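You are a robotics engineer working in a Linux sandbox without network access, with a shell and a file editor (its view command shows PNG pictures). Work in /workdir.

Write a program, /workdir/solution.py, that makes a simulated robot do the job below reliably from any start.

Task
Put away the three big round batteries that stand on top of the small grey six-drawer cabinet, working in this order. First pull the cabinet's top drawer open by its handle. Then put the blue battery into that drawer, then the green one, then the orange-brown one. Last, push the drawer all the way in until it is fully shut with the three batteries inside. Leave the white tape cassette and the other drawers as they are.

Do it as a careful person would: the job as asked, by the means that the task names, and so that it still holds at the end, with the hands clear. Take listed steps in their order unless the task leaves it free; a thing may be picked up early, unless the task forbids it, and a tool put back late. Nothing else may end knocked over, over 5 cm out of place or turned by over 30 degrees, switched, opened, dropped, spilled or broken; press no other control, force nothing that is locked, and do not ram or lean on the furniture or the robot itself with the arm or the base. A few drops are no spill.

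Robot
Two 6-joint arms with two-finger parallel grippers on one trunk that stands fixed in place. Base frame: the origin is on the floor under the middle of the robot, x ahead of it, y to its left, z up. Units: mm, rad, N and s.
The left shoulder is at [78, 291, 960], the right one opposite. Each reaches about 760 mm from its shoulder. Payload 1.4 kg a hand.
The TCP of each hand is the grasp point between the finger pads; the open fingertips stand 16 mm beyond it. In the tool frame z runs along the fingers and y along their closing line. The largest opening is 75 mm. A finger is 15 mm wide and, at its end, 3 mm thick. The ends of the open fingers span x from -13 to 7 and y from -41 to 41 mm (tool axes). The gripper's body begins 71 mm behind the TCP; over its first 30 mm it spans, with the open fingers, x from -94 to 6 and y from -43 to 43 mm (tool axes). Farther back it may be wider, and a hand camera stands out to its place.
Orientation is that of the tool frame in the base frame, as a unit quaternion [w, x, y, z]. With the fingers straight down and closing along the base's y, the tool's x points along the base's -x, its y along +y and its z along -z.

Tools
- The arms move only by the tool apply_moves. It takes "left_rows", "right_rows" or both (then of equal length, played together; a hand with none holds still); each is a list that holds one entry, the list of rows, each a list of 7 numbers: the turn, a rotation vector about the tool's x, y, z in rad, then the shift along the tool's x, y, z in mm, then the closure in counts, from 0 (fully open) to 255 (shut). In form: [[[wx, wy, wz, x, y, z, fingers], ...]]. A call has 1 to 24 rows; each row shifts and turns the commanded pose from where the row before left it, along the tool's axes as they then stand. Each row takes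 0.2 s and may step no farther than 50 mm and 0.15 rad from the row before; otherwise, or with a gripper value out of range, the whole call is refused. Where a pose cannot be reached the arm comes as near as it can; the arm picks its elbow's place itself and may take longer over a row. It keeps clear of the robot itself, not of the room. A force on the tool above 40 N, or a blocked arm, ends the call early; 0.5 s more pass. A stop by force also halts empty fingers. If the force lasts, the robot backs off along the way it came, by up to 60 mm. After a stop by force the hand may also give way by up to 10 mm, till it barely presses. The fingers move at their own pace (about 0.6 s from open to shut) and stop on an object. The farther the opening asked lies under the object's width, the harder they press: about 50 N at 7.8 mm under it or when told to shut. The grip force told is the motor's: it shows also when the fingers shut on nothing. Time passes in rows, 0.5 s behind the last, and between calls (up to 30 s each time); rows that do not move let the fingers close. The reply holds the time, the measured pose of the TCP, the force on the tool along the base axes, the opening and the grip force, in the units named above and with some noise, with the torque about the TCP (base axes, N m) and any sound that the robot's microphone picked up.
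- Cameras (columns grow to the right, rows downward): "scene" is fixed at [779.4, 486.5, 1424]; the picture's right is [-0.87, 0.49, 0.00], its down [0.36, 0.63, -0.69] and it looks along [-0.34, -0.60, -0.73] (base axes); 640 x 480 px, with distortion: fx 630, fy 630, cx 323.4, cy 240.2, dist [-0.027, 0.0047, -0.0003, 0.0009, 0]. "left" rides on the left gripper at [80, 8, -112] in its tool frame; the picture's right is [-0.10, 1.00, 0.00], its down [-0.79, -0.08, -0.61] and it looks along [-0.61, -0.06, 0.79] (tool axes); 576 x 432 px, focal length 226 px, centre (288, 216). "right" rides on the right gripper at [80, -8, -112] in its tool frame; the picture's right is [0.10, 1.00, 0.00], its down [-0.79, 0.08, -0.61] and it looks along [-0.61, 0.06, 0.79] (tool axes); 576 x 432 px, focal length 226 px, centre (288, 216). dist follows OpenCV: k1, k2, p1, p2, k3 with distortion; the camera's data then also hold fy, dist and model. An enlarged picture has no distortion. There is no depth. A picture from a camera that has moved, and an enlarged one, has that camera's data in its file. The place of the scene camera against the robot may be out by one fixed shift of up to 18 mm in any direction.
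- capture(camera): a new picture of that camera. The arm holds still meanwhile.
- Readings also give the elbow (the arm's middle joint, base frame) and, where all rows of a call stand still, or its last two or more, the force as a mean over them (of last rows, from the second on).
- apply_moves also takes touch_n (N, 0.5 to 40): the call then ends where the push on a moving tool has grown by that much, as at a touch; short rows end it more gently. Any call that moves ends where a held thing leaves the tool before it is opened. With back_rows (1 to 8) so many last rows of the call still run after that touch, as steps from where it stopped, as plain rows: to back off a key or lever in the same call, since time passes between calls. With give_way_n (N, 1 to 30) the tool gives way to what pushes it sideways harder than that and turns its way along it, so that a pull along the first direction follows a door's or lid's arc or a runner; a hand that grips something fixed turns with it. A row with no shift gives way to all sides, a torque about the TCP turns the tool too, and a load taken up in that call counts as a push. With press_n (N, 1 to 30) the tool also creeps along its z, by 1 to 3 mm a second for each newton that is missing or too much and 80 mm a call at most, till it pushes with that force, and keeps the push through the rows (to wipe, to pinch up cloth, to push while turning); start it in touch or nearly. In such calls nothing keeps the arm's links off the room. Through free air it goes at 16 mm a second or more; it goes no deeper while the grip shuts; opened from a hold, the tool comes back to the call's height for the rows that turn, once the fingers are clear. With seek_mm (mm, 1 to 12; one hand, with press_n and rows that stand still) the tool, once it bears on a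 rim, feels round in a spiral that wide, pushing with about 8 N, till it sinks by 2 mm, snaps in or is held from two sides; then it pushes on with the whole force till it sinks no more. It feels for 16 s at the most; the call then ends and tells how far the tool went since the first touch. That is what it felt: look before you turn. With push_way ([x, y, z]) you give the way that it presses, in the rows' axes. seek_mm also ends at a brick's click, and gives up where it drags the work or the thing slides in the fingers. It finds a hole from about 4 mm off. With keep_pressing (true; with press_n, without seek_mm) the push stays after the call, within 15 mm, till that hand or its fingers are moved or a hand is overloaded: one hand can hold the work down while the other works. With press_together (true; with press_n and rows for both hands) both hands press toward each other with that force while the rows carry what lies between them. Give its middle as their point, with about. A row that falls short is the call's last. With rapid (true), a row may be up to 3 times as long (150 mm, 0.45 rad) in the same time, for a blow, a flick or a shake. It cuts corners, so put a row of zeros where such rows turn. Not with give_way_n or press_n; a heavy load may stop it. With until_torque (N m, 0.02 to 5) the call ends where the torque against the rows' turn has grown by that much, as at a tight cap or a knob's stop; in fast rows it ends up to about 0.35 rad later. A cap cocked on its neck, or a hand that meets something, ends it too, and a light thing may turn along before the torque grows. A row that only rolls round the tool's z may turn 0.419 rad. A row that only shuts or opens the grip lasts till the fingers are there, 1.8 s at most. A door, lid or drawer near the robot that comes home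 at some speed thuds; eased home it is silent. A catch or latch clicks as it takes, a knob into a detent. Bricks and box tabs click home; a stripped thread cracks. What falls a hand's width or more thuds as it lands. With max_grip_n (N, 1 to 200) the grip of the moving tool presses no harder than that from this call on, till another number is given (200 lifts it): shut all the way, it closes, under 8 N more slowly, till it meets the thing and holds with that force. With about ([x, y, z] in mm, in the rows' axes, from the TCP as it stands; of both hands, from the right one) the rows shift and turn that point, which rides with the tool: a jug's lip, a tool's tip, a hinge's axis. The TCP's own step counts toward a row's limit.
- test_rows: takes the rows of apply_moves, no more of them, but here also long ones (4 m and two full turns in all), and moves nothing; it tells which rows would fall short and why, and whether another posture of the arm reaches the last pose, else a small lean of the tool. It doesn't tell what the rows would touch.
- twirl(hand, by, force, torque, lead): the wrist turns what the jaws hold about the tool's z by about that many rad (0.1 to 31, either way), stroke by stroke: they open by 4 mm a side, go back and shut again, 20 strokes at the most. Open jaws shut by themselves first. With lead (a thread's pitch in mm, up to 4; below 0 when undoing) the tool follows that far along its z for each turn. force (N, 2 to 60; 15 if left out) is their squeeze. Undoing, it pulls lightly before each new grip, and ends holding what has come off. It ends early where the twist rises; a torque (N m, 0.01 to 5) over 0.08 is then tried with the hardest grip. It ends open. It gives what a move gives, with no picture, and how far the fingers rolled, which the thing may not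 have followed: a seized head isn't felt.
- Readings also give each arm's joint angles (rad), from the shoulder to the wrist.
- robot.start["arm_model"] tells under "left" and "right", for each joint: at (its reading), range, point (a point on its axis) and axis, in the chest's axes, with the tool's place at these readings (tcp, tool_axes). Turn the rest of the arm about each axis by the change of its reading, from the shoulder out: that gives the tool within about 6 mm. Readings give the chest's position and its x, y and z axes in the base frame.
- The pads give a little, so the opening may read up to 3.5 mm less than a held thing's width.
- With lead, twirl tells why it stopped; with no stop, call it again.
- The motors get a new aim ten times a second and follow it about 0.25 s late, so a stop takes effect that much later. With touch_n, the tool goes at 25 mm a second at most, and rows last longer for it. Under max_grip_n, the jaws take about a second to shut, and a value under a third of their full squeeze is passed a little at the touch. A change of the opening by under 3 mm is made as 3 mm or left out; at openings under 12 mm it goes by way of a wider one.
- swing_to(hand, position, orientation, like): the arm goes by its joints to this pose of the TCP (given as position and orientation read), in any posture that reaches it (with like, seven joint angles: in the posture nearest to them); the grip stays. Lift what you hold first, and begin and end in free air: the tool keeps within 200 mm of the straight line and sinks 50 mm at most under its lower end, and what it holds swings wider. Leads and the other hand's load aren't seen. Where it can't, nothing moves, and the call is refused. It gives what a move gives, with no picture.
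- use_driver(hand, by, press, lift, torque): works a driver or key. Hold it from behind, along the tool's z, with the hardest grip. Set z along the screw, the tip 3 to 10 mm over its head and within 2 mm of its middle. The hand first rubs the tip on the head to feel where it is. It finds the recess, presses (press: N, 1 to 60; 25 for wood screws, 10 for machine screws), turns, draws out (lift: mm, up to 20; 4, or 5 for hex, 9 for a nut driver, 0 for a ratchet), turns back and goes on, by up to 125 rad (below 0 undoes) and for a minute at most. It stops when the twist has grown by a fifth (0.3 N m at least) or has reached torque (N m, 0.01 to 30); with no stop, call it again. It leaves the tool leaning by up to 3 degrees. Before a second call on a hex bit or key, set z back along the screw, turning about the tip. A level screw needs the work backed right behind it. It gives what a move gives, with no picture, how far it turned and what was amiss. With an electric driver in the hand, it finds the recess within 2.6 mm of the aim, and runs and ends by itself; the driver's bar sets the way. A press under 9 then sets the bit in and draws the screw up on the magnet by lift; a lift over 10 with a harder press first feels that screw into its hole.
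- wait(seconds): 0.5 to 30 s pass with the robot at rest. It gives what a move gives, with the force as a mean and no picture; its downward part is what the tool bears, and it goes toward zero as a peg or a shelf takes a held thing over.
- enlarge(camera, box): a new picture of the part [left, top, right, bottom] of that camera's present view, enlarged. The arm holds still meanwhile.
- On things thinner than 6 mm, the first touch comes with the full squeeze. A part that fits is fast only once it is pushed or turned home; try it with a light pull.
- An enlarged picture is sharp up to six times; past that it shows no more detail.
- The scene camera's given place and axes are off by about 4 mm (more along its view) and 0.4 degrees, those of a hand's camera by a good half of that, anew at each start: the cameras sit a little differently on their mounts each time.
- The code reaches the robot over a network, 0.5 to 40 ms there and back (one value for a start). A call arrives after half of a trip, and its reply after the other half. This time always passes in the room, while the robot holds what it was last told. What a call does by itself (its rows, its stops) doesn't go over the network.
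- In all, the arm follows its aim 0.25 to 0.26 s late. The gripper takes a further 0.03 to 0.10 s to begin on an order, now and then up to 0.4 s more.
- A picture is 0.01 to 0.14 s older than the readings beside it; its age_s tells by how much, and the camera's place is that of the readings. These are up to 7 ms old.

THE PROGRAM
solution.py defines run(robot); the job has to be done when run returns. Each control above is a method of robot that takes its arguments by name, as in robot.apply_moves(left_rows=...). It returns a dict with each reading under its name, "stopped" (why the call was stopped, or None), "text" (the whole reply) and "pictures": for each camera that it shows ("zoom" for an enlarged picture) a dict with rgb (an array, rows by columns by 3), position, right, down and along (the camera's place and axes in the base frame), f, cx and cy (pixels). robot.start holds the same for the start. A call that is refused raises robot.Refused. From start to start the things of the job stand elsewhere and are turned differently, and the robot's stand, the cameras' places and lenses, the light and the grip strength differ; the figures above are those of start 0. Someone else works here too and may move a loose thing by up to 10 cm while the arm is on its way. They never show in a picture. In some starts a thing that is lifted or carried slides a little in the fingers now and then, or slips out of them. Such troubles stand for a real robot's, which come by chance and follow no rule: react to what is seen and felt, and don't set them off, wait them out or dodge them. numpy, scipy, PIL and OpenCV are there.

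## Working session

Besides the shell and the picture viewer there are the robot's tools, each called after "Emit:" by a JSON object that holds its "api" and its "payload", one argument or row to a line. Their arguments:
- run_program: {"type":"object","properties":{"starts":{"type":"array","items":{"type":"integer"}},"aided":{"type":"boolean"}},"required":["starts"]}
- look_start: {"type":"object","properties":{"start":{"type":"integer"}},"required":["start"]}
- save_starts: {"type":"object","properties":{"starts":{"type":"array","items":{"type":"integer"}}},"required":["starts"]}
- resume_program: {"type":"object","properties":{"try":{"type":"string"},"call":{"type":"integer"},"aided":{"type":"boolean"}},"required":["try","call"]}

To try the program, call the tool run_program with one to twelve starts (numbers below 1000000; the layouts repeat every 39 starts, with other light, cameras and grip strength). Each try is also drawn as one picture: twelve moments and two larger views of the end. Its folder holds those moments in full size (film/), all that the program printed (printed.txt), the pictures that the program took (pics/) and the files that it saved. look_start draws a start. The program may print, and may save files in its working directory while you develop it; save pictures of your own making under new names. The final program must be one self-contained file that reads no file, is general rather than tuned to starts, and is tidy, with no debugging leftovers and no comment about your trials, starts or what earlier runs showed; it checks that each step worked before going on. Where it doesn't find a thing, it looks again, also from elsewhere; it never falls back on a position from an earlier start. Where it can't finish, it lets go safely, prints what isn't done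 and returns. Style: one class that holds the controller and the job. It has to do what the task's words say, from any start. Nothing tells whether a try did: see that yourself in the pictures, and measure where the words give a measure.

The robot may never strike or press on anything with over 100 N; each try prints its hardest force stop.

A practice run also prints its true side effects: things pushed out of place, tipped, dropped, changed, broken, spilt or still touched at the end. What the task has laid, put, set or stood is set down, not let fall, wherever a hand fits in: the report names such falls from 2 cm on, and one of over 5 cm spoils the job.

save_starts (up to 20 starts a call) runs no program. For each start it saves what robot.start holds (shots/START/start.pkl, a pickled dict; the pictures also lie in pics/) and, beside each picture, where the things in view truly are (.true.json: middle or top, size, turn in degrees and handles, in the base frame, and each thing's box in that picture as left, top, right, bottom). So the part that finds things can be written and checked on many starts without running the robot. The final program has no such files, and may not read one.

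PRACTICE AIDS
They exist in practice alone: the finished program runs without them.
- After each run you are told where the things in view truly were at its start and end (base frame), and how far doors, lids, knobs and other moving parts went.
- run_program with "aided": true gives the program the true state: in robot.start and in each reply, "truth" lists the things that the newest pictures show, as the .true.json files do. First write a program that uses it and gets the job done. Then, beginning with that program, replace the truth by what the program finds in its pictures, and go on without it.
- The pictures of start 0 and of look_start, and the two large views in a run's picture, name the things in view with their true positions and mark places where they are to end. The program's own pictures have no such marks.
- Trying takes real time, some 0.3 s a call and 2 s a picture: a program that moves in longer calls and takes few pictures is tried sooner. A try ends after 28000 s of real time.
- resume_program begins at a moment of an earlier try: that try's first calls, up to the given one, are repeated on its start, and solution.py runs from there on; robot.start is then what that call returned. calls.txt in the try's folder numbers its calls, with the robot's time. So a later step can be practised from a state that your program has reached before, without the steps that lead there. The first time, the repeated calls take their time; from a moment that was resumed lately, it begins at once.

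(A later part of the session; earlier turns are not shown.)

```bash
cd /workdir; cat src/h_job.py
```

```text
    # -------------------------------------------------------------- the job

    def lookout(self, hand, heading, target):
        """A high pose, with the elbow not behind the shoulder, from which a hand's camera
        looks at a point; all in the base frame."""
        spot = self.shoulder[hand] + turn_about(Z, heading) @ [self.LOOKOUT_REACH, 0, -40]
        out = target - spot
        tilt = np.arctan2(np.hypot(*out[:2]) + 120, 50 - out[2]) - np.radians(16)
        twist = (np.arctan2(out[1], out[0]) - heading + np.pi) % (2 * np.pi) - np.pi
        return pose(spot, aim(heading + np.clip(twist, -0.9, 0.9), np.clip(tilt, 0.1, 0.6)))

    def travel(self, hand, goal):
        """Move high over everything, and nearer the cabinet where the robot is in its own way."""
        here = self.true_pose(hand)
        half = nudged(here, *np.split(difference(goal, here) / 2, 2))
        ways = [[goal], *([nudged(half, by * X), goal] for by in (60, 130)),
                *([nudged(here, by * X), nudged(goal, by * X), goal] for by in (60, 130))]
        self.move(hand, next((way for way in ways if self.first_short_row(hand, way) == len(way)), [goal]))

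    def park(self, hand, x=120.0, aside=290.0):
        """Raise an empty hand and take it back to where it overlooks the cabinet from its own side."""
        for forward in (0, 25, 50):
            height = self.true_pose(hand)[2, 3] - TOP
            if height < 115:
                self.shift(hand, [forward, 0, 145 - height], 30)
        self.opening[hand] = FULL_OPENING
        across = (aside if hand == "left" else -aside) - self.shoulder_at(hand)[1]
        heading = self.state[2] + np.arcsin(np.clip(across / self.LOOKOUT_REACH, -0.75, 0.75))
        goal = self.true_pose(hand, self.lookout(hand, heading, carry(self.cabinet(), [x, 0, TOP])))
        if np.abs(difference(goal, self.true_pose(hand)) / np.repeat([25, 0.08], 3)).max() > 1:
            self.travel(hand, goal)

    def find_cabinet(self):
        """Find the cabinet, and with it how far the cameras and the hands are from where they are read."""
        near = batteries_spot([make_view(self.robot.start["pictures"][name], name) for name in ("scene", *HANDS)])
        for swing, bearing in ((0, 0), (0.25, 0.6), (-0.25, -0.6), (0, 0)):
            target = turn_about(Z, bearing) @ [680, 0, TOP] if near is None else near
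            for hand in HANDS:
                self.opening[hand] = FULL_OPENING
                out = target - self.shoulder[hand]
                self.play(hand, [self.lookout(hand, np.arctan2(out[1], out[0]) + swing, target)], 45)
            self.state, self.covariance = np.zeros(len(self.SIGMAS)), np.diag(self.SIGMAS ** 2)
            views = [self.picture(name, None if near is None else near, 800) for name in ("scene", *HANDS)]
            near = batteries_spot(views)
            if near is not None and self.agree_on_cabinet(views, near):
                return
        raise RuntimeError("the cabinet was not found")

    def agree_on_cabinet(self, views, near):
        """Take the guess of the cabinet's place that the pictures bear out best; two must show it clearly."""
        best = (0, None, None)
        for view in views:
            for camera in cabinet_guesses(view, near, 0.007 if view["name"] == "scene" else 0.05)[:2]:
                axes = view["camera"][:3, :3] @ camera[:3, :3].T
                heading = np.arctan2(axes[1, 0], axes[0, 0])
                self.state, self.covariance = np.zeros(len(self.SIGMAS)), np.diag(self.SIGMAS ** 2)
                self.state[:3] = *(view["camera"][:3, 3] - turn_about(Z, heading) @ camera[:3, 3])[:2], heading
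                supports = [self.calibrate(view, camera)]
                if supports[0]:
                    supports += [self.calibrate(other) for other in views if other is not view]
                if sum(support > 60 for support in supports) >= 2 and sum(supports) > best[0]:
                    best = sum(supports), self.state, self.covariance
            if best[0] > 270:
                break
        if best[0]:
            _, self.state, self.covariance = best
        return bool(best[0])

    def take_handle(self, hand, roll, lean):
        """Shut the fingers on the handle's bar. Returns whether they have it."""
        grip = self.handle_pose(self.slide, roll, lean)
        above, before = self.handle_approach(grip)
        self.opening[hand] = 40.0 if self.slide < 60 else 32.0
        self.travel(hand, above)
        self.look(hand)
        self.move(hand, [before], 30)
        self.look(hand)
        self.settle(hand, before, 2.0, 3)
        self.shift(hand, grip[:3, 3] - self.true_pose(hand)[:3, 3], 12)
        if self.settle(hand, grip, 2.0, 3) < 8 and abs(self.grip(hand, 0) - BAR) < 4:
            return True
        self.leave_handle(hand)
        return False

    def slide_in_hand(self, hand):
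        tool = self.true_pose(hand)
        return -HANDLE_OUT - carry(tool, 2 * Z)[0]

    def leave_handle(self, hand):
        """Stop pulling or pushing, let go, and draw the fingers out upward."""
        lead = difference(self.command[hand], self.read_pose(hand))
        self.play(hand, [nudged(self.command[hand], -0.7 * lead[:3], -0.7 * lead[3:])])
        self.grip(hand, 36.0 if self.slide_in_hand(hand) < 60 else 30.0)
        above, before = self.handle_approach(self.true_pose(hand))
        self.shift(hand, before[:3, 3] - self.true_pose(hand)[:3, 3], 14)
        self.shift(hand, above[:3, 3] - self.true_pose(hand)[:3, 3] + 10 * Z, 30)

    def survey(self, x=120.0, aside=290.0):
        """Look at the cabinet with both hands out of the way. Returns the pictures."""
        for hand in HANDS:
            self.park(hand, x, aside)
        return self.look_round()

    def open_drawer(self):
        self.note_things(self.survey())
        for _ in range(4):
            slides = np.r_[self.slide, np.arange(self.WIDE_OPEN + 10, max(self.slide, 75), -10)[::-1]]
            plan = self.plan_handle(slides)
            if plan is None or plan[3] < 3:
                break
            hand, roll, lean, count = plan
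            wanted, felt = slides[count - 2], None
            if self.take_handle(hand, roll, lean):
                pull = self.as_read(hand, np.array([self.handle_pose(slide, roll, lean)
                                                    for slide in np.linspace(self.slide, wanted, 25)]))
                self.play(hand, pull[1:5], 5)
                self.play(hand, pull[5:], 13)
                self.slide = max(self.slide_in_hand(hand), 0)
                felt = self.slide if abs(self.width(hand) - BAR) < 4 else None
                self.leave_handle(hand)
            seen = self.measure_slide(self.survey(-self.slide / 3))
            self.slide = felt if felt is not None and abs((seen or 0) - felt) > 10 else seen or 0.0
            print(f"The drawer is {self.slide:.0f} mm open.")
            if self.slide > wanted - 45:
                return
        if self.slide < 120:
            raise RuntimeError("the drawer could not be opened")

    def find_cell(self, name):
        """Look for a battery, and again from other places if it isn't seen."""
        for x, aside in ((120, 290), (-self.slide / 2, 290), (120, 200), (0, 200)):
            if name in self.note_things(self.survey(x, aside)):
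                return self.cells[name]
        raise RuntimeError(f"the {name} battery is nowhere to be seen")

    def close_look(self, hand, name):
        """Fit a battery anew in an enlarged picture of the hand's camera. Returns whether it is where it was."""
        cell = self.cells[name]
        view = self.picture(hand, cell[:3, 3], 130)
        camera = self.camera_of(view)
        freedoms = np.diag([15, 15, 2.5, 0, 0, 0.3])[[0, 1, 2] if is_standing(cell) else [0, 1, 2, 5]]
        for blob in colour_blobs(view, COLOURS[name], self.grey[hand]):
            if overlap(view, camera, blob, cell, self.slide) > 0.1:
                fit = fit_cell(view, camera, blob, cell, freedoms, self.slide)
                if overlap(view, camera, blob, fit, self.slide) > 0.8:
                    sag = (cell[2, 3] - fit[2, 3]) * Z
                    self.state[self.PARTS[hand]][6:9] += sag @ self.true_pose(hand)[:3, :3]
                    self.cells[name] = nudged(fit, sag)
                    return True
        return False

    def pick(self, name):
        """Take a battery. Returns the hand and its bite, or None if it has to be looked for again."""
        plan = self.plan_pick(name)
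        if plan is None:
            raise RuntimeError(f"the {name} battery cannot be reached")
        hand = plan[0]
        for _ in range(3):
            hover = self.hover_over(hand, plan[1])
            here = self.true_pose(hand)
            self.opening[hand] = plan[3]
            high = nudged(hover, max(min(here[2, 3], TOP + 160) - hover[2, 3], 0) * Z)
            self.travel(hand, high)
            self.move(hand, [hover])
            views = [self.look(hand), self.look("scene", np.array([DEPTH / 2, 0, TOP]), 600)]
            self.grey[hand] = grey_of(views[0], self.camera_of(views[0]))
            if name not in self.note_things(views) or in_drawer(self.cells[name]):
                return None
            near = self.close_look(hand, name)
            plan = self.plan_pick(name, [hand])
            if plan is None:
                return None
            change = difference(self.hover_over(hand, plan[1]), self.true_pose(hand))
            if near and np.linalg.norm(change[:3]) < 35 and np.linalg.norm(change[3:]) < 0.25:
                break
        else:
            return None
        _, grasp, bite, self.opening[hand] = plan
        grasp_on_cell = inverse(self.cells[name]) @ grasp
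        self.move(hand, [self.hover_over(hand, grasp), nudged(grasp, 6 * Z)], 15)
        if not self.close_look(hand, name):
            return None
        grasp = self.cells[name] @ grasp_on_cell
        self.settle(hand, grasp)
        wanted = CELL_LENGTH if abs(grasp[:3, 1] @ self.cells[name][:3, 2]) > 0.7 else 2 * CELL_RADIUS
        before = self.true_pose(hand)
        if not wanted - 7 < self.grip(hand, 0) < wanted + 4:
            self.grip(hand, FULL_OPENING)
            return None
        held = inverse(before) @ self.cells[name]
        held[1, 3] = 0
        self.holding = hand, held
        return hand, bite

    def still_held(self, hand, name):
        """Whether the battery is still in the fingers; notes how it sits in them now."""
        held = self.holding[1]
        if self.width(hand) < 22:
            self.holding = None
            return False
        view = self.picture(hand, carry(self.true_pose(hand), held[:3, 3]), 150)
        freedoms = np.diag([6, 1.5, 6, 0, 0.15, 0])[[0, 1, 2, 4]]
        for blob in colour_blobs(view, COLOURS[name], self.grey[hand])[:1]:
            fit = fit_cell(view, self.mount[hand], blob, held, freedoms, None)
            if overlap(view, self.mount[hand], blob, fit, None) > 0.8:
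                self.holding = hand, fit
        return True

    def plan_carry(self, hand, name, levels, rises):
        """Corners of a way to set the held battery down, or None."""
        tool, held = self.true_pose(hand), self.holding[1]
        balls = np.concatenate([gripper_balls(hand, self.width(hand)), cell_balls(held)])
        low = carry(tool, cell_balls(held)[:, :3])[:, 2].min() - TOP
        start = nudged(tool, -low * Z)
        for level in levels:
            plans = self.place_plans(hand, name, tool, tool @ held, self.release_opening(tool, tool @ held), level)
            for _, goal, cell in plans[:8]:
                way = self.route(hand, goal, balls, rises, rises[0] - 6, name, start)
                if way and self.first_short_row(hand, [*way, way[-2]]) > len(way):
                    return way, cell
        return None

    def set_down(self, hand, cell):
        """Lower the held battery onto the place of `cell` till it bears, and let go."""
        goal = cell @ inverse(self.holding[1])
        near = nudged(goal, 10 * Z)
        self.move(hand, [near], 15)
        self.settle(hand, near, 3.0, 2)
        drop = self.true_pose(hand)[2, 3] - goal[2, 3] - 1
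        for by in (drop, 4, 4, 4, 4, 4):
            before = self.true_pose(hand)[2, 3]
            self.shift(hand, -by * Z, 4)
            after = self.true_pose(hand)[2, 3]
            if by != drop and before - after < by / 2 and after < goal[2, 3] + 5:
                break
        tool = self.true_pose(hand)
        self.grip(hand, self.release_opening(tool, cell))
        self.holding = None

    def put(self, hand, name, bite):
        """Carry the held battery into the drawer or, where that can't be done with this grip, nearer."""
        firm = bite >= self.FIRM_BITE
        rises = (20, 40, 60, 82, 105) if firm else (10, 35, 60, 82)
        self.move(hand, [nudged(self.true_pose(hand), rises[0] * Z)], 7)
        planned_for, cell = None, self.cells[name]
        for _ in range(4):
            if not self.still_held(hand, name):
                return
            held = self.holding[1]
            if planned_for is not None and np.abs(difference(held, planned_for) / np.repeat([5, 0.08], 3)).max() < 1:
                break
            plan = self.plan_carry(hand, name, (FLOOR, TOP) if firm else (TOP,), rises)
            if plan is None:
                break
            (way, cell), planned_for = plan, held
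            self.move(hand, way[:-1], 20)
            self.look(hand)
        self.set_down(hand, cell)
        self.cells[name] = cell

    def stow(self, name):
        for _ in range(8):
            if in_drawer(self.find_cell(name)):
                print(f"The {name} battery is in the drawer.")
                return
            taken = self.pick(name)
            if taken:
                self.put(taken[0], name, taken[1])
        raise RuntimeError(f"the {name} battery could not be put away")

    def shut_drawer(self):
        for _ in range(4):
            plan = self.plan_handle(np.linspace(self.slide, -10, 12))
            if plan is None:
                break
            hand, roll, lean, _ = plan
            home = False
            if self.take_handle(hand, roll, lean):
                slides = np.r_[np.arange(self.slide, 30, -11), np.arange(min(self.slide, 30), -12, -4)]
                self.play(hand, self.as_read(hand, np.array([self.handle_pose(s, roll, lean) for s in slides])))
                for _ in range(6):
                    before = self.slide_in_hand(hand)
                    stopped = self.shift(hand, 8 * X, 4)
                    self.slide = max(self.slide_in_hand(hand), 0)
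                    home = self.slide < 3 and (bool(stopped) or before - self.slide_in_hand(hand) < 2.5)
                    if home or stopped:
                        break
                self.leave_handle(hand)
            seen = self.measure_slide(self.survey())
            if home and seen is None:
                print("The drawer is shut.")
                return
            self.slide = seen or min(self.slide, PANEL)
        raise RuntimeError("the drawer could not be shut")

    def run(self):
        try:
            self.find_cabinet()
            self.open_drawer()
            self.steps.pop(0)
            for name in COLOURS:
                self.stow(name)
                self.steps.pop(0)
            self.shut_drawer()
            self.steps.pop(0)
        except (RuntimeError, self.robot.Refused) as trouble:
            print(f"Stopped, because {trouble}. Not done: {'; '.join(self.steps)}.")


def run(robot):
    BatteryJob(robot).run()
```

```bash
cd /workdir; cat src/b_view.py src/c_cab.py src/d_cells.py
```

```text
# ------------------------------------------------------------------ pictures

def make_view(picture, name="scene"):
    """A picture freed of distortion, with its pinhole camera."""
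    rgb, f = np.asarray(picture["rgb"], np.uint8), float(picture["f"])
    centre = np.array([picture["cx"], picture["cy"]]) - 0.5
    if picture.get("dist") is not None and np.any(picture["dist"]):
        ideal = np.array([[f, 0, centre[0]], [0, f, centre[1]], [0, 0, 1]])
        real = ideal.copy()
        real[1, 1] = picture.get("fy", f)
        rgb = cv2.undistort(rgb, real, np.asarray(picture["dist"], float), None, ideal)
    axes = np.array([picture["right"], picture["down"], picture["along"]], float).T
    log = np.log(rgb.astype(np.float32) + 12)
    return {"name": name, "rgb": rgb, "f": f, "centre": centre,
            "camera": pose(picture["position"], Rotation.from_matrix(axes).as_matrix()),
            "tone": np.dstack([log.mean(axis=2), log[..., 0] - log[..., 2]]),
            "free": np.ones(rgb.shape[:2], bool)}


def project(view, camera, points):
    """Pixels of points; NaN for those behind the camera."""
    local = (np.asarray(points, float) - camera[:3, 3]) @ camera[:3, :3]
    return pixels_of(view, local)


def pixels_of(view, local):
    depth = np.where(local[..., 2:] > 15, local[..., 2:], np.nan)
    return view["centre"] + view["f"] * local[..., :2] / depth


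def ray(view, camera, pixel):
    flat = (np.asarray(pixel, float) - view["centre"]) / view["f"]
    return unit(np.concatenate([flat, np.ones_like(flat[..., :1])], -1) @ camera[:3, :3].T)


def in_sight(view, pixels, margin=3):
    """Which pixels lie in the free part of the picture, and their rows and columns."""
    height, width = view["free"].shape
    col, row = np.moveaxis(np.nan_to_num(pixels, nan=-1e3), -1, 0)
    inside = (col > margin) & (col < width - 1 - margin) & (row > margin) & (row < height - 1 - margin)
    col, row = (np.where(inside, v + 0.5, 0).astype(int) for v in (col, row))
    return inside & view["free"][row, col], row, col


def sample(image, pixels):
    flat = np.nan_to_num(pixels).astype(np.float32).reshape(len(pixels), -1, 2)
    values = cv2.remap(image, flat, None, cv2.INTER_LINEAR, borderMode=cv2.BORDER_REPLICATE)
    return values.reshape(pixels.shape[:-1] + image.shape[2:])


# ------------------------------------------------------------------ seeing the cabinet

def cabinet_boxes(slide):
    """The cabinet and its top drawer, drawn out by `slide`, as boxes (low corner, high corner)."""
    boxes = [((0, -HALF_WIDTH, 0), (DEPTH, HALF_WIDTH, TOP))]
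    if slide > PANEL:
        bottom, wall = DRAWER_TOP - DRAWER_PITCH + 1, INNER_Y + 2.5
        boxes += [((-slide, 1 - SEAM_Y, bottom), (PANEL - slide, SEAM_Y - 1, DRAWER_TOP - 1.5)),
                  ((PANEL - slide, -wall, bottom + 5), (0, wall, FLOOR)),
                  ((PANEL - slide, -wall, FLOOR), (0, -INNER_Y, WALL_TOP)),
                  ((PANEL - slide, INNER_Y, FLOOR), (0, wall, WALL_TOP))]
    return np.array(boxes, float)


def cabinet_edges(slide):
    """The straight edges that don't move with the drawer, as (end, end, is a dark seam)."""
    drawn_out = slide > PANEL
    edges = [((x, -HALF_WIDTH, TOP), (x, HALF_WIDTH, TOP), False) for x in (0, DEPTH)]
    for side in (-1, 1):
        outer, seam, wall = side * HALF_WIDTH, side * SEAM_Y, side * (INNER_Y + 2.5)
        edges += [((0, outer, TOP), (DEPTH, outer, TOP), False), ((0, seam, TOP), (DEPTH, seam, TOP), True),
                  ((0, outer, 20), (0, outer, TOP), False), ((DEPTH, outer, 200), (DEPTH, outer, TOP), False),
                  ((0, seam, 20), (0, seam, DRAWER_TOP - drawn_out * DRAWER_PITCH), True)]
        if drawn_out:
            edges.append(((PANEL - slide, wall, WALL_TOP), (0, wall, WALL_TOP), False))
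    for row in range(2 * drawn_out, 6):
        z = DRAWER_TOP - row * DRAWER_PITCH
        edges.append(((0, -SEAM_Y, z), (0, SEAM_Y, z), True))
    return edges


def hidden(eye, points, slide):
    """Which points the cabinet or its drawer hide from the eye; none if `slide` is None."""
    if slide is None:
        return np.zeros(len(points), bool)
    boxes = cabinet_boxes(slide)[:, :, None]
    way = np.where(np.abs(points - eye) < 1e-6, 1e-6, points - eye)
    a, b = (boxes[:, 0] + 0.6 - eye) / way, (boxes[:, 1] - 0.6 - eye) / way
    enter, leave = np.minimum(a, b).max(-1), np.maximum(a, b).min(-1)
    return ((enter < leave) & (enter < 1) & (leave > 0)).any(0)


def edge_pieces(eye, slide, length=20.0):
    """Short pieces of the edges that the eye can see: middles, half vectors, seam flags."""
    middles, halves, seams = [], [], []
    for a, b, seam in cabinet_edges(slide):
        a, b = np.array(a, float), np.array(b, float)
        count = max(1, round(np.linalg.norm(b - a) / length))
        middles += [a + (b - a) * (i + 0.5) / count for i in range(count)]
        halves += [(b - a) / (2 * count)] * count
        seams += [seam] * count
    seen = ~hidden(eye, np.array(middles), slide)
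    return np.array(middles)[seen], np.array(halves)[seen], np.array(seams)[seen]


def line_maps(view, reach, bins=24):
    """For each direction, how near every pixel is to a straight line that runs that way."""
    grey = cv2.GaussianBlur(view["tone"][..., 0], (0, 0), 0.7)
    grey = np.clip((grey - 3.3) * 110, 0, 255).astype(np.uint8)
    found = cv2.createLineSegmentDetector(cv2.LSD_REFINE_STD, 0.8, 0.6, 0.6).detect(grey)[0]
    blank = np.full((bins,) + grey.shape, 255, np.uint8)
    for x0, y0, x1, y1 in ([] if found is None else found[:, 0]):
        if np.hypot(x1 - x0, y1 - y0) > 14:
            way = np.arctan2(y1 - y0, x1 - x0) / np.pi * bins
            for k in (int(np.floor(way)), int(np.floor(way)) + 1):
                cv2.line(blank[k % bins], (round(x0), round(y0)), (round(x1), round(y1)), 0)
    near = [1 - np.minimum(cv2.distanceTransform(b, cv2.DIST_L2, 3) / reach, 1) ** 2 for b in blank]
    return np.array([n - cv2.blur(n, (61, 61)) for n in near])


def best_cameras(view, axes, eyes, pieces, cost, keep, reach=7.0):
    """Of many camera poses, a few different ones that lay the pieces on lines in the picture."""
    if "lines" not in view:
        view["lines"] = line_maps(view, reach)
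    maps = view["lines"]
    middles, halves = pieces[0].astype(np.float32), pieces[1].astype(np.float32)
    scores = []
    for first in range(0, len(eyes), 2000):
        a, e = (v[first:first + 2000].astype(np.float32) for v in (axes, eyes))
        local = (middles - e[:, None]) @ a
        at = pixels_of(view, local)
        way = np.nan_to_num(pixels_of(view, local + halves @ a) - at)
        ok, row, col = in_sight(view, at)
        k = np.round(np.arctan2(way[..., 1], way[..., 0]) / np.pi * len(maps)).astype(int) % len(maps)
        weight = np.minimum(np.linalg.norm(way, axis=-1) / 6, 1.5)
        scores.append((maps[k, row, col] * ok * weight).sum(1))
    chosen, layouts = [], []
    for i in np.argsort(cost - np.concatenate(scores))[:300]:
        camera = pose(eyes[i], axes[i])
        layout = project(view, camera, middles)
        if all(np.nanmedian(np.linalg.norm(layout - other, axis=1)) > 1.5 * reach for other in layouts):
            chosen.append(camera)
            layouts.append(layout)
            if len(chosen) == keep:
                break
    return chosen


def match_pieces(view, camera, pieces, span):
    """Find each piece within `span` pixels of where it is expected.

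    Returns the pieces' indices, the pixels found, the normals and the weights."""
    middles, halves, seams = pieces
    a, b = project(view, camera, middles - halves), project(view, camera, middles + halves)
    index = np.flatnonzero(in_sight(view, a)[0] & in_sight(view, b)[0])
    if not len(index):
        return index, np.zeros((0, 2)), np.zeros((0, 2)), np.zeros(0)
    a, b = a[index], b[index]
    normals = unit(b - a)[:, ::-1] * [1, -1]
    offsets = np.arange(-span - 4, span + 4.1, 0.5)
    along = a[:, None] + np.linspace(0.05, 0.95, 10)[:, None] * (b - a)[:, None]
    strips = along[:, None] + offsets[:, None, None] * normals[:, None, None]
    profile = sample(view["tone"], strips).mean(axis=2)
    profile -= profile.mean(axis=1, keepdims=True)
    step = 2 * np.linalg.norm(gaussian_filter1d(profile, 1.8, axis=1, order=1), axis=2)
    valley = 6 * gaussian_filter1d(profile[..., 0], 2.0, axis=1, order=2)
    strength = np.where(seams[index, None], np.maximum(valley, 0), step)
    peak = (strength > np.roll(strength, 1, 1)) & (strength >= np.roll(strength, -1, 1))
    merit = peak * (np.abs(offsets) <= span) * np.sqrt(strength) * np.exp(-0.7 * (offsets / span) ** 2)
    k = np.clip(merit.argmax(axis=1), 1, len(offsets) - 2)
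    before, here, after = (strength[np.arange(len(k)), k + i] for i in (-1, 0, 1))
    offset = offsets[k] + 0.25 * (before - after) / np.minimum(before - 2 * here + after, -1e-9)
    offset = np.clip(offset, -span, span)
    weights = (merit.max(axis=1) > 0) * here ** 2 / (here ** 2 + 0.008 ** 2)
    weights *= np.minimum(np.linalg.norm(b - a, axis=1) / 12, 1.5)
    return index, project(view, camera, middles[index]) + offset[:, None] * normals, normals, weights


def refine_camera(view, camera, pieces, expected, information):
    """Fit the camera's pose to the edges, given how well it is known already.

    Returns the pose, the support in the picture, the share of edges met, and the information."""
    total, support, share = information, 0.0, 0.0
    for span in (9, 7, 5, 3, 2):
        index, found, normals, weights = match_pieces(view, camera, pieces, span)
        if len(index) < 4:
            break
        points = pieces[0][index]
        for _ in range(4):
            arm = points - camera[:3, 3]
            local = arm @ camera[:3, :3]
            misfit = np.nan_to_num(((pixels_of(view, local) - found) * normals).sum(1), nan=99)
            slope = np.c_[normals, -(normals * local[:, :2]).sum(1) / local[:, 2]]
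            slope = (slope * view["f"] / local[:, 2:]) @ camera[:3, :3].T
            jacobian = -np.c_[slope, np.cross(arm, slope)]
            trust = weights / (1 + (misfit / (0.45 * span)) ** 2) ** 2
            total = jacobian.T * trust @ jacobian + information
            change = np.linalg.solve(total, -jacobian.T @ (trust * misfit)
                                     - information @ difference(camera, expected))
            camera = nudged(camera, change[:3], change[3:])
        support = trust.sum()
        share = np.mean((np.abs(misfit) < 1) & (weights > 0.1))
    away = difference(camera, expected)
    return camera, support - 0.3 * away @ information @ away, share, total


def track_camera(view, expected, slide, covariance):
    """The camera's pose in the cabinet's frame, searched for around the expected one."""
    pieces = edge_pieces(expected[:3, 3], slide)
    sigma = np.sqrt(np.diag(covariance))
    limit = 3 * np.hypot(sigma[3:].max(), sigma[:3].max() / 500)
    pan, roll = (np.linspace(-limit, limit, 2 * int(limit / s + 0.5) + 1) for s in (6 / view["f"], 0.025))
    turns = grid(pan, pan, roll)
    turns = turns[np.linalg.norm(turns, axis=1) <= 1.2 * limit]
    starts = best_cameras(view, expected[:3, :3] @ turn(turns), np.tile(expected[:3, 3], (len(turns), 1)),
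                          pieces, 3 * (turns ** 2).sum(1) / limit ** 2, keep=8)
    information = np.linalg.inv(covariance)
    return max((refine_camera(view, start, pieces, expected, information) for start in [expected] + starts),
               key=lambda fit: fit[1])


def cabinet_guesses(view, near, turn_sigma):
    """Camera poses from which the picture could show a shut cabinet that faces the robot
    with its top under `near` (base frame), best first."""
    camera, fits = view["camera"], []
    spots = grid(np.arange(0, DEPTH, 12), np.arange(-HALF_WIDTH, HALF_WIDTH, 12), [0])
    information = np.diag(np.array([40, 40, 12, turn_sigma, turn_sigma, 0.1]) ** -2.0)
    for sector in np.arctan2(near[1], near[0]) + np.radians([-50, -25, 0, 25, 50]):
        frames = turn_about(Z, sector + np.radians(np.arange(-11.25, 12, 2.5)))
        axes = np.repeat([f.T @ camera[:3, :3] for f in frames], len(spots), axis=0)
        eyes = np.concatenate([(camera[:3, 3] - [near[0], near[1], 0]) @ f + spots for f in frames])
        for start in best_cameras(view, axes, eyes, edge_pieces(eyes.mean(0), 0, length=40), 0, keep=3):
            fits.append(refine_camera(view, start, edge_pieces(start[:3, 3], 0), start, information))
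    return [fit[0] for fit in sorted(fits, key=lambda fit: -fit[1])]


def step_across(view, camera, x):
    """How much darker the picture gets across a line along the top of the drawer's front at `x`, toward the back."""
    line = grid([x], np.arange(-95, 96, 5), [DRAWER_TOP - 1.5])
    pixels = project(view, camera, line)
    along = unit(project(view, camera, line + Y) - pixels)
    across = project(view, camera, line + X) - pixels
    across = 1.5 * unit(across - along * (across * along).sum(1, keepdims=True))
    steps = (sample(view["tone"], pixels - across) - sample(view["tone"], pixels + across))[:, 0]
    seen = in_sight(view, pixels)[0] & ~hidden(camera[:3, 3], line, 0)
    return float(np.median(steps[seen])) if seen.sum() > 12 else 0.0


# ------------------------------------------------------------------ seeing the batteries
# A battery is a pose: the origin in the middle of its coloured band, z along its axis.

DIRECTIONS = np.array([[np.cos(a), np.sin(a)] for a in np.arange(32) * np.pi / 16])


def grey_of(view, camera=None):
    """The colour that grey has in this picture: that of the cabinet's top, else of the whole."""
    pixels = view["rgb"][view["free"]][::7]
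    if camera is not None:
        spots = grid(np.arange(10, DEPTH, 12), np.arange(-130, 131, 12), [TOP])
        ok, row, col = in_sight(view, project(view, camera, spots))
        if ok.sum() > 150:
            pixels = view["rgb"][row[ok], col[ok]]
    shares = np.median(pixels / (pixels.sum(axis=1, keepdims=True) + 1.0), axis=0)
    return shares / shares.mean() * max(np.median(pixels), 60)


def colour_blobs(view, colour, grey):
    """The outlines of the patches of one colour, each as the corners of its convex hull."""
    light = cv2.GaussianBlur(view["rgb"].astype(np.float32), (0, 0), 0.7) / grey.astype(np.float32)
    offset = (light - light.mean(axis=2, keepdims=True)) / (light.sum(axis=2, keepdims=True) + 0.1)
    wanted = np.array(colour) - 1 / 3
    amount = offset @ unit(wanted)
    mask = (amount > 0.42 * np.linalg.norm(wanted)) & (amount > 0.94 * np.linalg.norm(offset, axis=2))
    mask = cv2.medianBlur((mask & view["free"]).astype(np.uint8), 3)
    count, labels = cv2.connectedComponents(cv2.dilate(mask, np.ones((7, 7))))
    labels *= mask
    areas = np.bincount(labels.ravel(), minlength=count)
    largest = [k for k in 1 + np.argsort(-areas[1:])[:12] if areas[k] >= 20]
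    return [cv2.convexHull(cv2.findNonZero((labels == k).astype(np.uint8)))[:, 0].astype(float) for k in largest]


def blob_spot(view, camera, blob, height):
    """Where the middle of a blob lies if it is at that height, and its area there in mm2."""
    way = ray(view, camera, (blob.min(0) + blob.max(0)) / 2)
    distance = (height - camera[2, 3]) / way[2] if abs(way[2]) > 0.02 else -1
    if distance < 30:
        return np.full(3, np.inf), 0.0
    slant = way @ camera[:3, 2]
    area = cv2.contourArea(blob.astype(np.float32)) * (distance / view["f"]) ** 2 * slant ** 3
    return camera[:3, 3] + distance * way, area


def band_points(cell, eye, rings=2):
    """Points on the side of a battery's band that faces the eye."""
    local = (eye - cell[:3, 3]) @ cell[:3, :3]
    spread = np.arccos(min(CELL_RADIUS / max(np.hypot(*local[:2]), 1e-6), 0.999))
    angles = np.arctan2(local[1], local[0]) + np.linspace(-spread, spread, 21)
    ring = CELL_RADIUS * np.c_[np.cos(angles), np.sin(angles), 0 * angles]
    return carry(cell, np.concatenate([ring + z * Z for z in np.linspace(-BAND_HALF, BAND_HALF, rings)]))


def overlap(view, camera, blob, cell, slide):
    """How well a blob covers what can be seen of a battery's band, from 0 to 1."""
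    points = band_points(cell, camera[:3, 3], rings=9)
    pixels = project(view, camera, points)
    seen = in_sight(view, pixels, 0)[0] & ~hidden(camera[:3, 3], points, slide)
    if seen.mean() < 0.15:
        return 0.0
    model, blob = cv2.convexHull(pixels[seen].astype(np.float32)), cv2.convexHull(blob.astype(np.float32))
    shared = cv2.intersectConvexConvex(model, blob)[0]
    return min(shared / (cv2.contourArea(model) + cv2.contourArea(blob) - shared + 1e-6), 1.0)


def fit_cell(view, camera, blob, cell, freedoms, slide):
    """Move a battery till its band's outline meets the blob's.

    Each row of `freedoms` is a shift and a turn by which the battery may well be off."""
    eye = camera[:3, 3]
    outline = (blob @ DIRECTIONS.T).max(0) + 1.2
    clear = in_sight(view, blob[(blob @ DIRECTIONS.T).argmax(0)] + 3 * DIRECTIONS, 0)[0]

    def moved(amounts):
        change = amounts @ freedoms
        return nudged(cell, change[:3], change[3:])

    def extents(points):
        return np.nan_to_num(project(view, camera, points) @ DIRECTIONS.T, nan=-1e3)

    def misfit(amounts, weights):
        return np.r_[(extents(band_points(moved(amounts), eye)).max(0) - outline) * weights, amounts]

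    amounts = np.zeros(len(freedoms))
    for scale in (50.0, 3.0, 1.5):
        points = band_points(moved(amounts), eye)
        reached = extents(points)
        extremes = points[reached.argmax(0)]
        use = clear & in_sight(view, project(view, camera, extremes), 0)[0] & ~hidden(eye, extremes, slide)
        weights = 0.35 * use / np.hypot(1, (reached.max(0) - outline) / scale)
        amounts = least_squares(misfit, amounts, args=(weights,), max_nfev=8).x
    return moved(amounts)


def is_standing(cell):
    return abs(cell[2, 2]) > 0.7


def in_drawer(cell):
    return cell[2, 3] < DRAWER_TOP


def rest_height(standing):
    """The height of the band's middle over what a battery rests on."""
    return BAND_MIDDLE if standing else CELL_RADIUS


def over(level, spot, slide, margin):
    """Whether a spot lies over the cabinet's top or over the open part of the drawer."""
    low, high, half = (0, DEPTH, HALF_WIDTH) if level == TOP else (PANEL - slide, 60, INNER_Y)
    return ((spot[..., 0] > low - margin) & (spot[..., 0] < high + margin)
            & (np.abs(spot[..., 1]) < half + margin))


def cell_guesses(view, camera, blobs, slide):
    """Batteries at rest that could explain the blobs, each with its blob."""
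    guesses = []
    for blob, level in itertools.product(blobs, (TOP, FLOOR) if slide > 50 else (TOP,)):
        for standing in (True, False):
            spot, area = blob_spot(view, camera, blob, level + rest_height(standing))
            if not (150 < area < 3000 and over(level, spot, slide, 40)):
                continue
            freedoms = np.diag([30, 30, 1.5, 0, 0, 0.6])[[0, 1, 2] if standing else [0, 1, 2, 5]]
            fits = [fit_cell(view, camera, blob, pose(spot, axes), freedoms, slide)
                    for axes in ([np.eye(3)] if standing else aim(np.radians([0, 45, 90, 135]), np.pi / 2))]
            match, cell = max(((overlap(view, camera, blob, c, slide), c) for c in fits), key=lambda m: m[0])
            if match > 0.55 and over(level, cell[:3, 3], slide, 3):
                guesses.append((cell, blob))
                if match > 0.92:
                    break
    return guesses


def batteries_spot(views):
    """Roughly where the batteries stand in the base frame: the best group of patches of their colours and size."""
    found = []
    for view, (name, colour) in itertools.product(views, COLOURS.items()):
        for blob in colour_blobs(view, colour, grey_of(view)):
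            spot, area = blob_spot(view, view["camera"], blob, TOP + BAND_MIDDLE)
            if 400 < area < 1800 and spot[0] > 200 and np.hypot(*spot[:2]) < 1100:
                found.append(((view["name"], name), spot))
    groups = [{key: other for key, other in sorted(found, key=lambda f: -np.linalg.norm(f[1] - spot))
               if np.linalg.norm(other - spot) < 260} for _, spot in found]
    group = max(groups, key=len, default={})
    return np.mean(list(group.values()), axis=0) if len(group) >= 2 else None
```

```bash
cd /workdir; cat devwrap.py build.sh tr.sh chk.py dbg.py ed.py; ls runs | tail -30; nproc
```

```text
# ======== dev wrapper (never in the final program)
import pickle, time, traceback
np.set_printoptions(precision=1,suppress=True,linewidth=170)
class Spy:
    def __init__(s,robot):
        s.r=robot; s.start=robot.start; s.Refused=robot.Refused; s.log=[]; s.truth={}; s.n=0; s.f=open('trace.txt','w'); s.job=None; s.C=None; s.note(robot.start); s.tc=[]; s.moves=[]
    def p(s,*a): print(*a,file=s.f,flush=True)
    def note(s,r):
        t=r.get('truth') or []
        for x in t:
            if x['name']=='top manuals cabinet drawer':
                a=-np.array(x['axis']); a/=np.linalg.norm(a); o=np.array(x['handles'][0])+(40+x['now'])*a; o[2]=0
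                if s.C is None: s.C=pose(o,turn(np.arctan2(a[1],a[0])*Z))
                s.truth['slide']=x['now']
        c=[x for x in t if x['name']=='d cell']
        if c and s.C is not None: s.truth['cells']=[(*carry(inverse(s.C),x['centre']).round().astype(int).tolist(),x['tilt']) for x in c]
    def __getattr__(s,k):
        def call(**a):
            r=getattr(s.r,k)(**a); s.n+=1; old=str(s.truth); s.note(r); j=s.job
            import sys; f=sys._getframe(1); st=[]
            while f:
                if f.f_code.co_name not in('w','run','<listcomp>') and 'self' in f.f_locals and f.f_locals['self'] is j: st.append(f.f_code.co_name)
                f=f.f_back
            st='<'.join(x for x in st if x not in('play','picture'))
            if k=='apply_moves':
                h='left' if 'left_rows' in a else 'right'; q0=j.read_pose(h); j.reading=r; T=j.true_pose(h); c=j.command[h]; cs=[c]
                for w in a[h+'_rows'][0]: c=c@pose(w[3:6],turn(w[:3])); cs.append(c)
                s.moves.append(dict(n=s.n,h=h,st=st,before=q0,cmds=np.array(cs),read=j.read_pose(h),q=r[h+'_joint angles'],F=r[h+'_ft_force']))
                ex=[l for l in r['text'].split('\n') if not l.startswith(('left_','right_','chest','time')) and 'joints allow' not in l]
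                s.p(s.n,r['time'],h[0],len(a[h+'_rows'][0]),st,T[:3,3],'F',np.round(r[h+'_ft_force']).astype(int),'w',r[h+'_width'],*ex)
            elif k=='test_rows' and 'every row' not in r['text']: s.p(s.n,'test',list(a)[0][0],r['text'][r['text'].find('(row'):][:50])
            for c,p in (r.get('pictures') or {}).items():
                q=dict(p); q['rgb']=cv2.imencode('.webp',p['rgb'],[cv2.IMWRITE_WEBP_QUALITY,97])[1]
                s.log.append(dict(n=s.n,cam=a.get('camera',c),pic=q,st=st,truth=dict(s.truth),state=j.state.copy(),cov=j.covariance.copy(),slide=j.slide,cells=dict(j.cells),holding=j.holding,read={x:y for x,y in j.reading.items() if x not in('pictures','text','truth')}))
            if str(s.truth)!=old: s.p('   TRUTH',s.n,s.truth)
            return r
        return call
def run(robot):
    s=Spy(robot); j=s.job=BatteryJob(s); s.p('   TRUTH',s.truth)
    def wrap(name,fmt):
        if not hasattr(j,name): return
        g=getattr(j,name)
        def w(*a,**k):
            t=time.process_time(); r=g(*a,**k); o=fmt(r,*a)
            if o is not None: s.p('  >',name,o,f'{time.process_time()-t:.1f}s')
            return r
        setattr(j,name,w)
    def cs(c): return f"{(c[:3,3]-6.5*c[:3,2]*is_standing(c))}{'' if is_standing(c) else ' L'+str(round(np.degrees(np.arctan2(c[1,2],c[0,2]))))}"
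    def ts(T): return f"{T[:3,3]} az {np.degrees(np.arctan2(-T[0,1],T[1,1])):.0f} tilt {np.degrees(np.arccos(-T[2,2])):.0f}"
    def cal(r,v,*a):
        return f"{s.n} {v['name']} {r:.0f} "+(f"{j.state[j.PARTS[v['name']]][6:9]} {np.degrees(j.state[j.PARTS[v['name']]][9:])}" if v['name']!='scene' else '')
    wrap('calibrate',cal)
    wrap('find_cabinet',lambda r:f"{j.state[:2]} {np.degrees(j.state[2]):.1f} err {difference(j.cabinet(),s.C)[:2] if s.C is not None else ''}")
    wrap('note_things',lambda r,*a:' '.join(f"{n[0]}{'' if n in r else '?'}{cs(c)}" for n,c in j.cells.items())+f' cass {j.cassette}')
    wrap('close_look',lambda r,h,n,*a:f'{r} {cs(j.cells[n])}')
    wrap('plan_pick',lambda r,*a:r and f'{r[0]} {ts(r[1])} {r[2:]}' or 'None')
    wrap('plan_handle',lambda r,sl:r and f'{r[0]} {np.degrees(r[1:3])} {sl[r[3]-1]}' or 'None')
    wrap('measure_slide',lambda r,*a:f'{r}')
    wrap('plan_carry',lambda r,*a:r and f'{ts(r[0][-1])} via {r[0][1][:3,3]} cell {cs(r[1])}' or 'None')
    wrap('still_held',lambda r,*a:f"{r} "+(f"{j.holding[1][:3,3]} tilt {np.degrees(np.arctan2(j.holding[1][0,2],-j.holding[1][2,2])):.1f}" if j.holding else ''))
    exec(DEV_HOOK,globals(),dict(j=j,s=s))
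    try: j.run()
    except Exception: s.p(traceback.format_exc()); print(traceback.format_exc()[-600:])
    finally: pickle.dump(dict(log=s.log,moves=s.moves,C=s.C,mount=j.mount,shoulder=j.shoulder),open('log.pkl','wb'))
DEV_HOOK=''
#!/bin/bash
# build.sh -> final solution.py ; build.sh dev [extra.py] -> with tracing wrapper (trace.txt, log.pkl in the run folder)
cd /workdir; cat src/[a-y]_*.py > solution.py
if [ "$1" = dev ]; then cat devwrap.py $2 >> solution.py; fi
python3 -m py_compile solution.py
#!/bin/bash
# tr.sh run from to : trace lines
sed -n "${2:-1},${3:-999}p" runs/$1/trace.txt | sed -e 's/np.float64//g; s/ hand out of reach, approached as far as the arm can//; s/<find_cell<stow//; s/<stow//; s/<survey//; s/  */ /g; s/ [0-9]*\.[0-9]s$//' | awk '/TRUTH/{k=$0; sub(/TRUTH [0-9]+/,"",k); sub(/.slide.: [-0-9.]+,/,"",k); if(k==p && !ENVIRON["ALL"])next; p=k}1' | cut -c1-${W:-190}
import sys,glob,re,numpy as np
for d in sorted(glob.glob(f'runs/{sys.argv[1]}*'),key=lambda p:int(p.split('start')[1].split('_')[0])):
    T=open(d+'/trace.txt').read().split('\n'); o=[]; last=None; sl=0; first=None; picks=[]; weak=0; fmax=0
    for l in T:
        if 'TRUTH' in l:
            t=eval(l[l.index('{'):]); c=t.get('cells'); sl=t.get('slide',0)
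            if c:
                first=first or c
                if last and len(c)==len(last)==3:
                    for k,(a,b) in enumerate(zip(last,c)):
                        if abs(b[3]-a[3])>8: o.append(f'{l.split()[1]}:{"bgo"[k]} tilt {b}')
                        elif np.abs(np.subtract(a,b)[:3]).max()>8 and not re.search('put|set_down|shut',prev): o.append(f'{l.split()[1]}:{"bgo"[k]} moved {a[:3]}->{b[:3]}')
                last=c
            continue
        if l[:1].isdigit():
            prev=l; m=re.search(r' w [\d.]+ (.*)',l)
            if m and m.group(1).strip() not in('heard: click',): o.append(l.split()[0]+':'+l.split()[4][:18]+' '+re.sub(r'.* hand out of reach.*?\(','',m.group(1))[:70])
            m=re.search(r'F \[(.*?)\]',l)
            if m: fmax=max(fmax,np.linalg.norm([float(x) for x in m.group(1).split()]))
            if 'grip<pick' in l: picks.append(pp)
        if '> plan_pick' in l:
            m=re.search(r'(\w)\w+ \[.*az (\S+) tilt (\S+) \(np.float64\((.*?)\), (\d+)',l); pp=f'{m[1]}{m[3]}'+('' if float(m[4])==16 else f'b{float(m[4]):.0f}')+('' if m[5]=='75' else 'n') if m else None
        if '> calibrate' in l and l.split()[4]=='0' and int(l.split()[2])>5: weak+=1
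        if re.search(r'> (close_look|still_held) False|> (plan_\w+) None|Traceback',l): o.append(prev.split()[0]+':'+' '.join(l.split()[1:3]))
        if '> measure_slide' in l and (abs(float(l.split()[2].replace('None','0'))-sl)>3): o.append(f'slide {l.split()[2]} vs {sl}')
    ok=last and len(last)==3 and all(c[2]<560 and c[2]>525 for c in last) and sl<1
    print(d[5:],'OK' if ok else f'?? {sl} {last}',picks,f'weak{weak} F{fmax:.0f}',*o[:12],sep=' | ')
import glob,pickle,json,time,sys
from mont import mont
_s=''.join(open(_f).read() for _f in sorted(glob.glob('/workdir/src/[a-y]_*.py'))); open('/tmp/all.py','w').write(_s); exec(compile(_s,'/tmp/all.py','exec'))
np.set_printoptions(precision=1,suppress=True,linewidth=170)
def true_cab(truth):
    t=[t for t in truth if t['name'].startswith('top man')][0]; a=-np.array(t['axis']); a/=np.linalg.norm(a)
    o=np.array(t['handles'][0])+(40+t['now'])*a; o[2]=0
    return pose(o,turn(np.arctan2(a[1],a[0])*Z))
def shot(s):
    return pickle.load(open(f'/workdir/shots/{s}/start.pkl','rb')),json.load(open(f'/workdir/shots/{s}/pics/000_scene.true.json'))['things']
def draw(view,cam,slide=0,im=None,col=(0,0,255)):
    im=view['rgb'][...,::-1].copy() if im is None else im
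    m,h,s=edge_pieces(cam[:3,3],slide)[:3]
    for u in project(view,cam,m):
        if np.isfinite(u).all() and abs(u).max()<2000: cv2.circle(im,(round(u[0]*16),round(u[1]*16)),20,col,-1,cv2.LINE_AA,4)
    return im
def rpose(r,h):
    q=r[h+'_orientation']; return pose(r[h+'_position'],Rotation.from_quat([*q[1:],q[0]]).as_matrix())
def dd(a,b):
    d=difference(a,b); d[3:]=np.degrees(d[3:]); return d
def load(run):
    L=pickle.load(open(f'/workdir/runs/{run}/log.pkl','rb'))
    j=BatteryJob.__new__(BatteryJob); j.mount=L['mount']; j.shoulder=L['shoulder']; L['j']=j
    return L
def entry(L,n):
    e=[e for e in L['log'] if e['n']==n][0]; j=L['j']; p=dict(e['pic']); p['rgb']=cv2.imdecode(p['rgb'],1)
    v=make_view(p,e['cam']); j.state=e['state'].copy(); j.covariance=e['cov'].copy(); j.slide=e['slide']; j.cells=dict(e['cells']); j.reading=e['read']; j.holding=e['holding']
    if e['cam']!='scene': hide_gripper(v,j.mount[e['cam']],j.width(e['cam']))
    return v,e
def dots(im,px,col=(0,0,255),r=1.2):
    for u in px:
        if np.isfinite(u).all() and abs(u).max()<2000: cv2.circle(im,(round(u[0]*16),round(u[1]*16)),int(r*16),col,-1,cv2.LINE_AA,4)
    return im
def sub(f,a,b):
    f='src/'+f if not f.startswith(('src','dev','/')) else f
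    s=open(f).read(); assert s.count(a)==1,(f,s.count(a),a); open(f,'w').write(s.replace(a,b))
def block(f,start,end,new):
    f='src/'+f; s=open(f).read(); a=s.index(start); b=s.index(end,a+1) if end else len(s); open(f,'w').write(s[:a]+new+s[b:])
006_start1
007_start0
008_start0
009_start0
009_start2
009_start3
010_start1
010_start16
010_start18
010_start28
010_start32
010_start9
011_start12
011_start18
011_start26
011_start28
011_start29
011_start38
011_start6
011_start9
012_start10
012_start11
012_start12
012_start15
012_start26
012_start4
012_start5
012_start7
012_start8
012_start9
2
```

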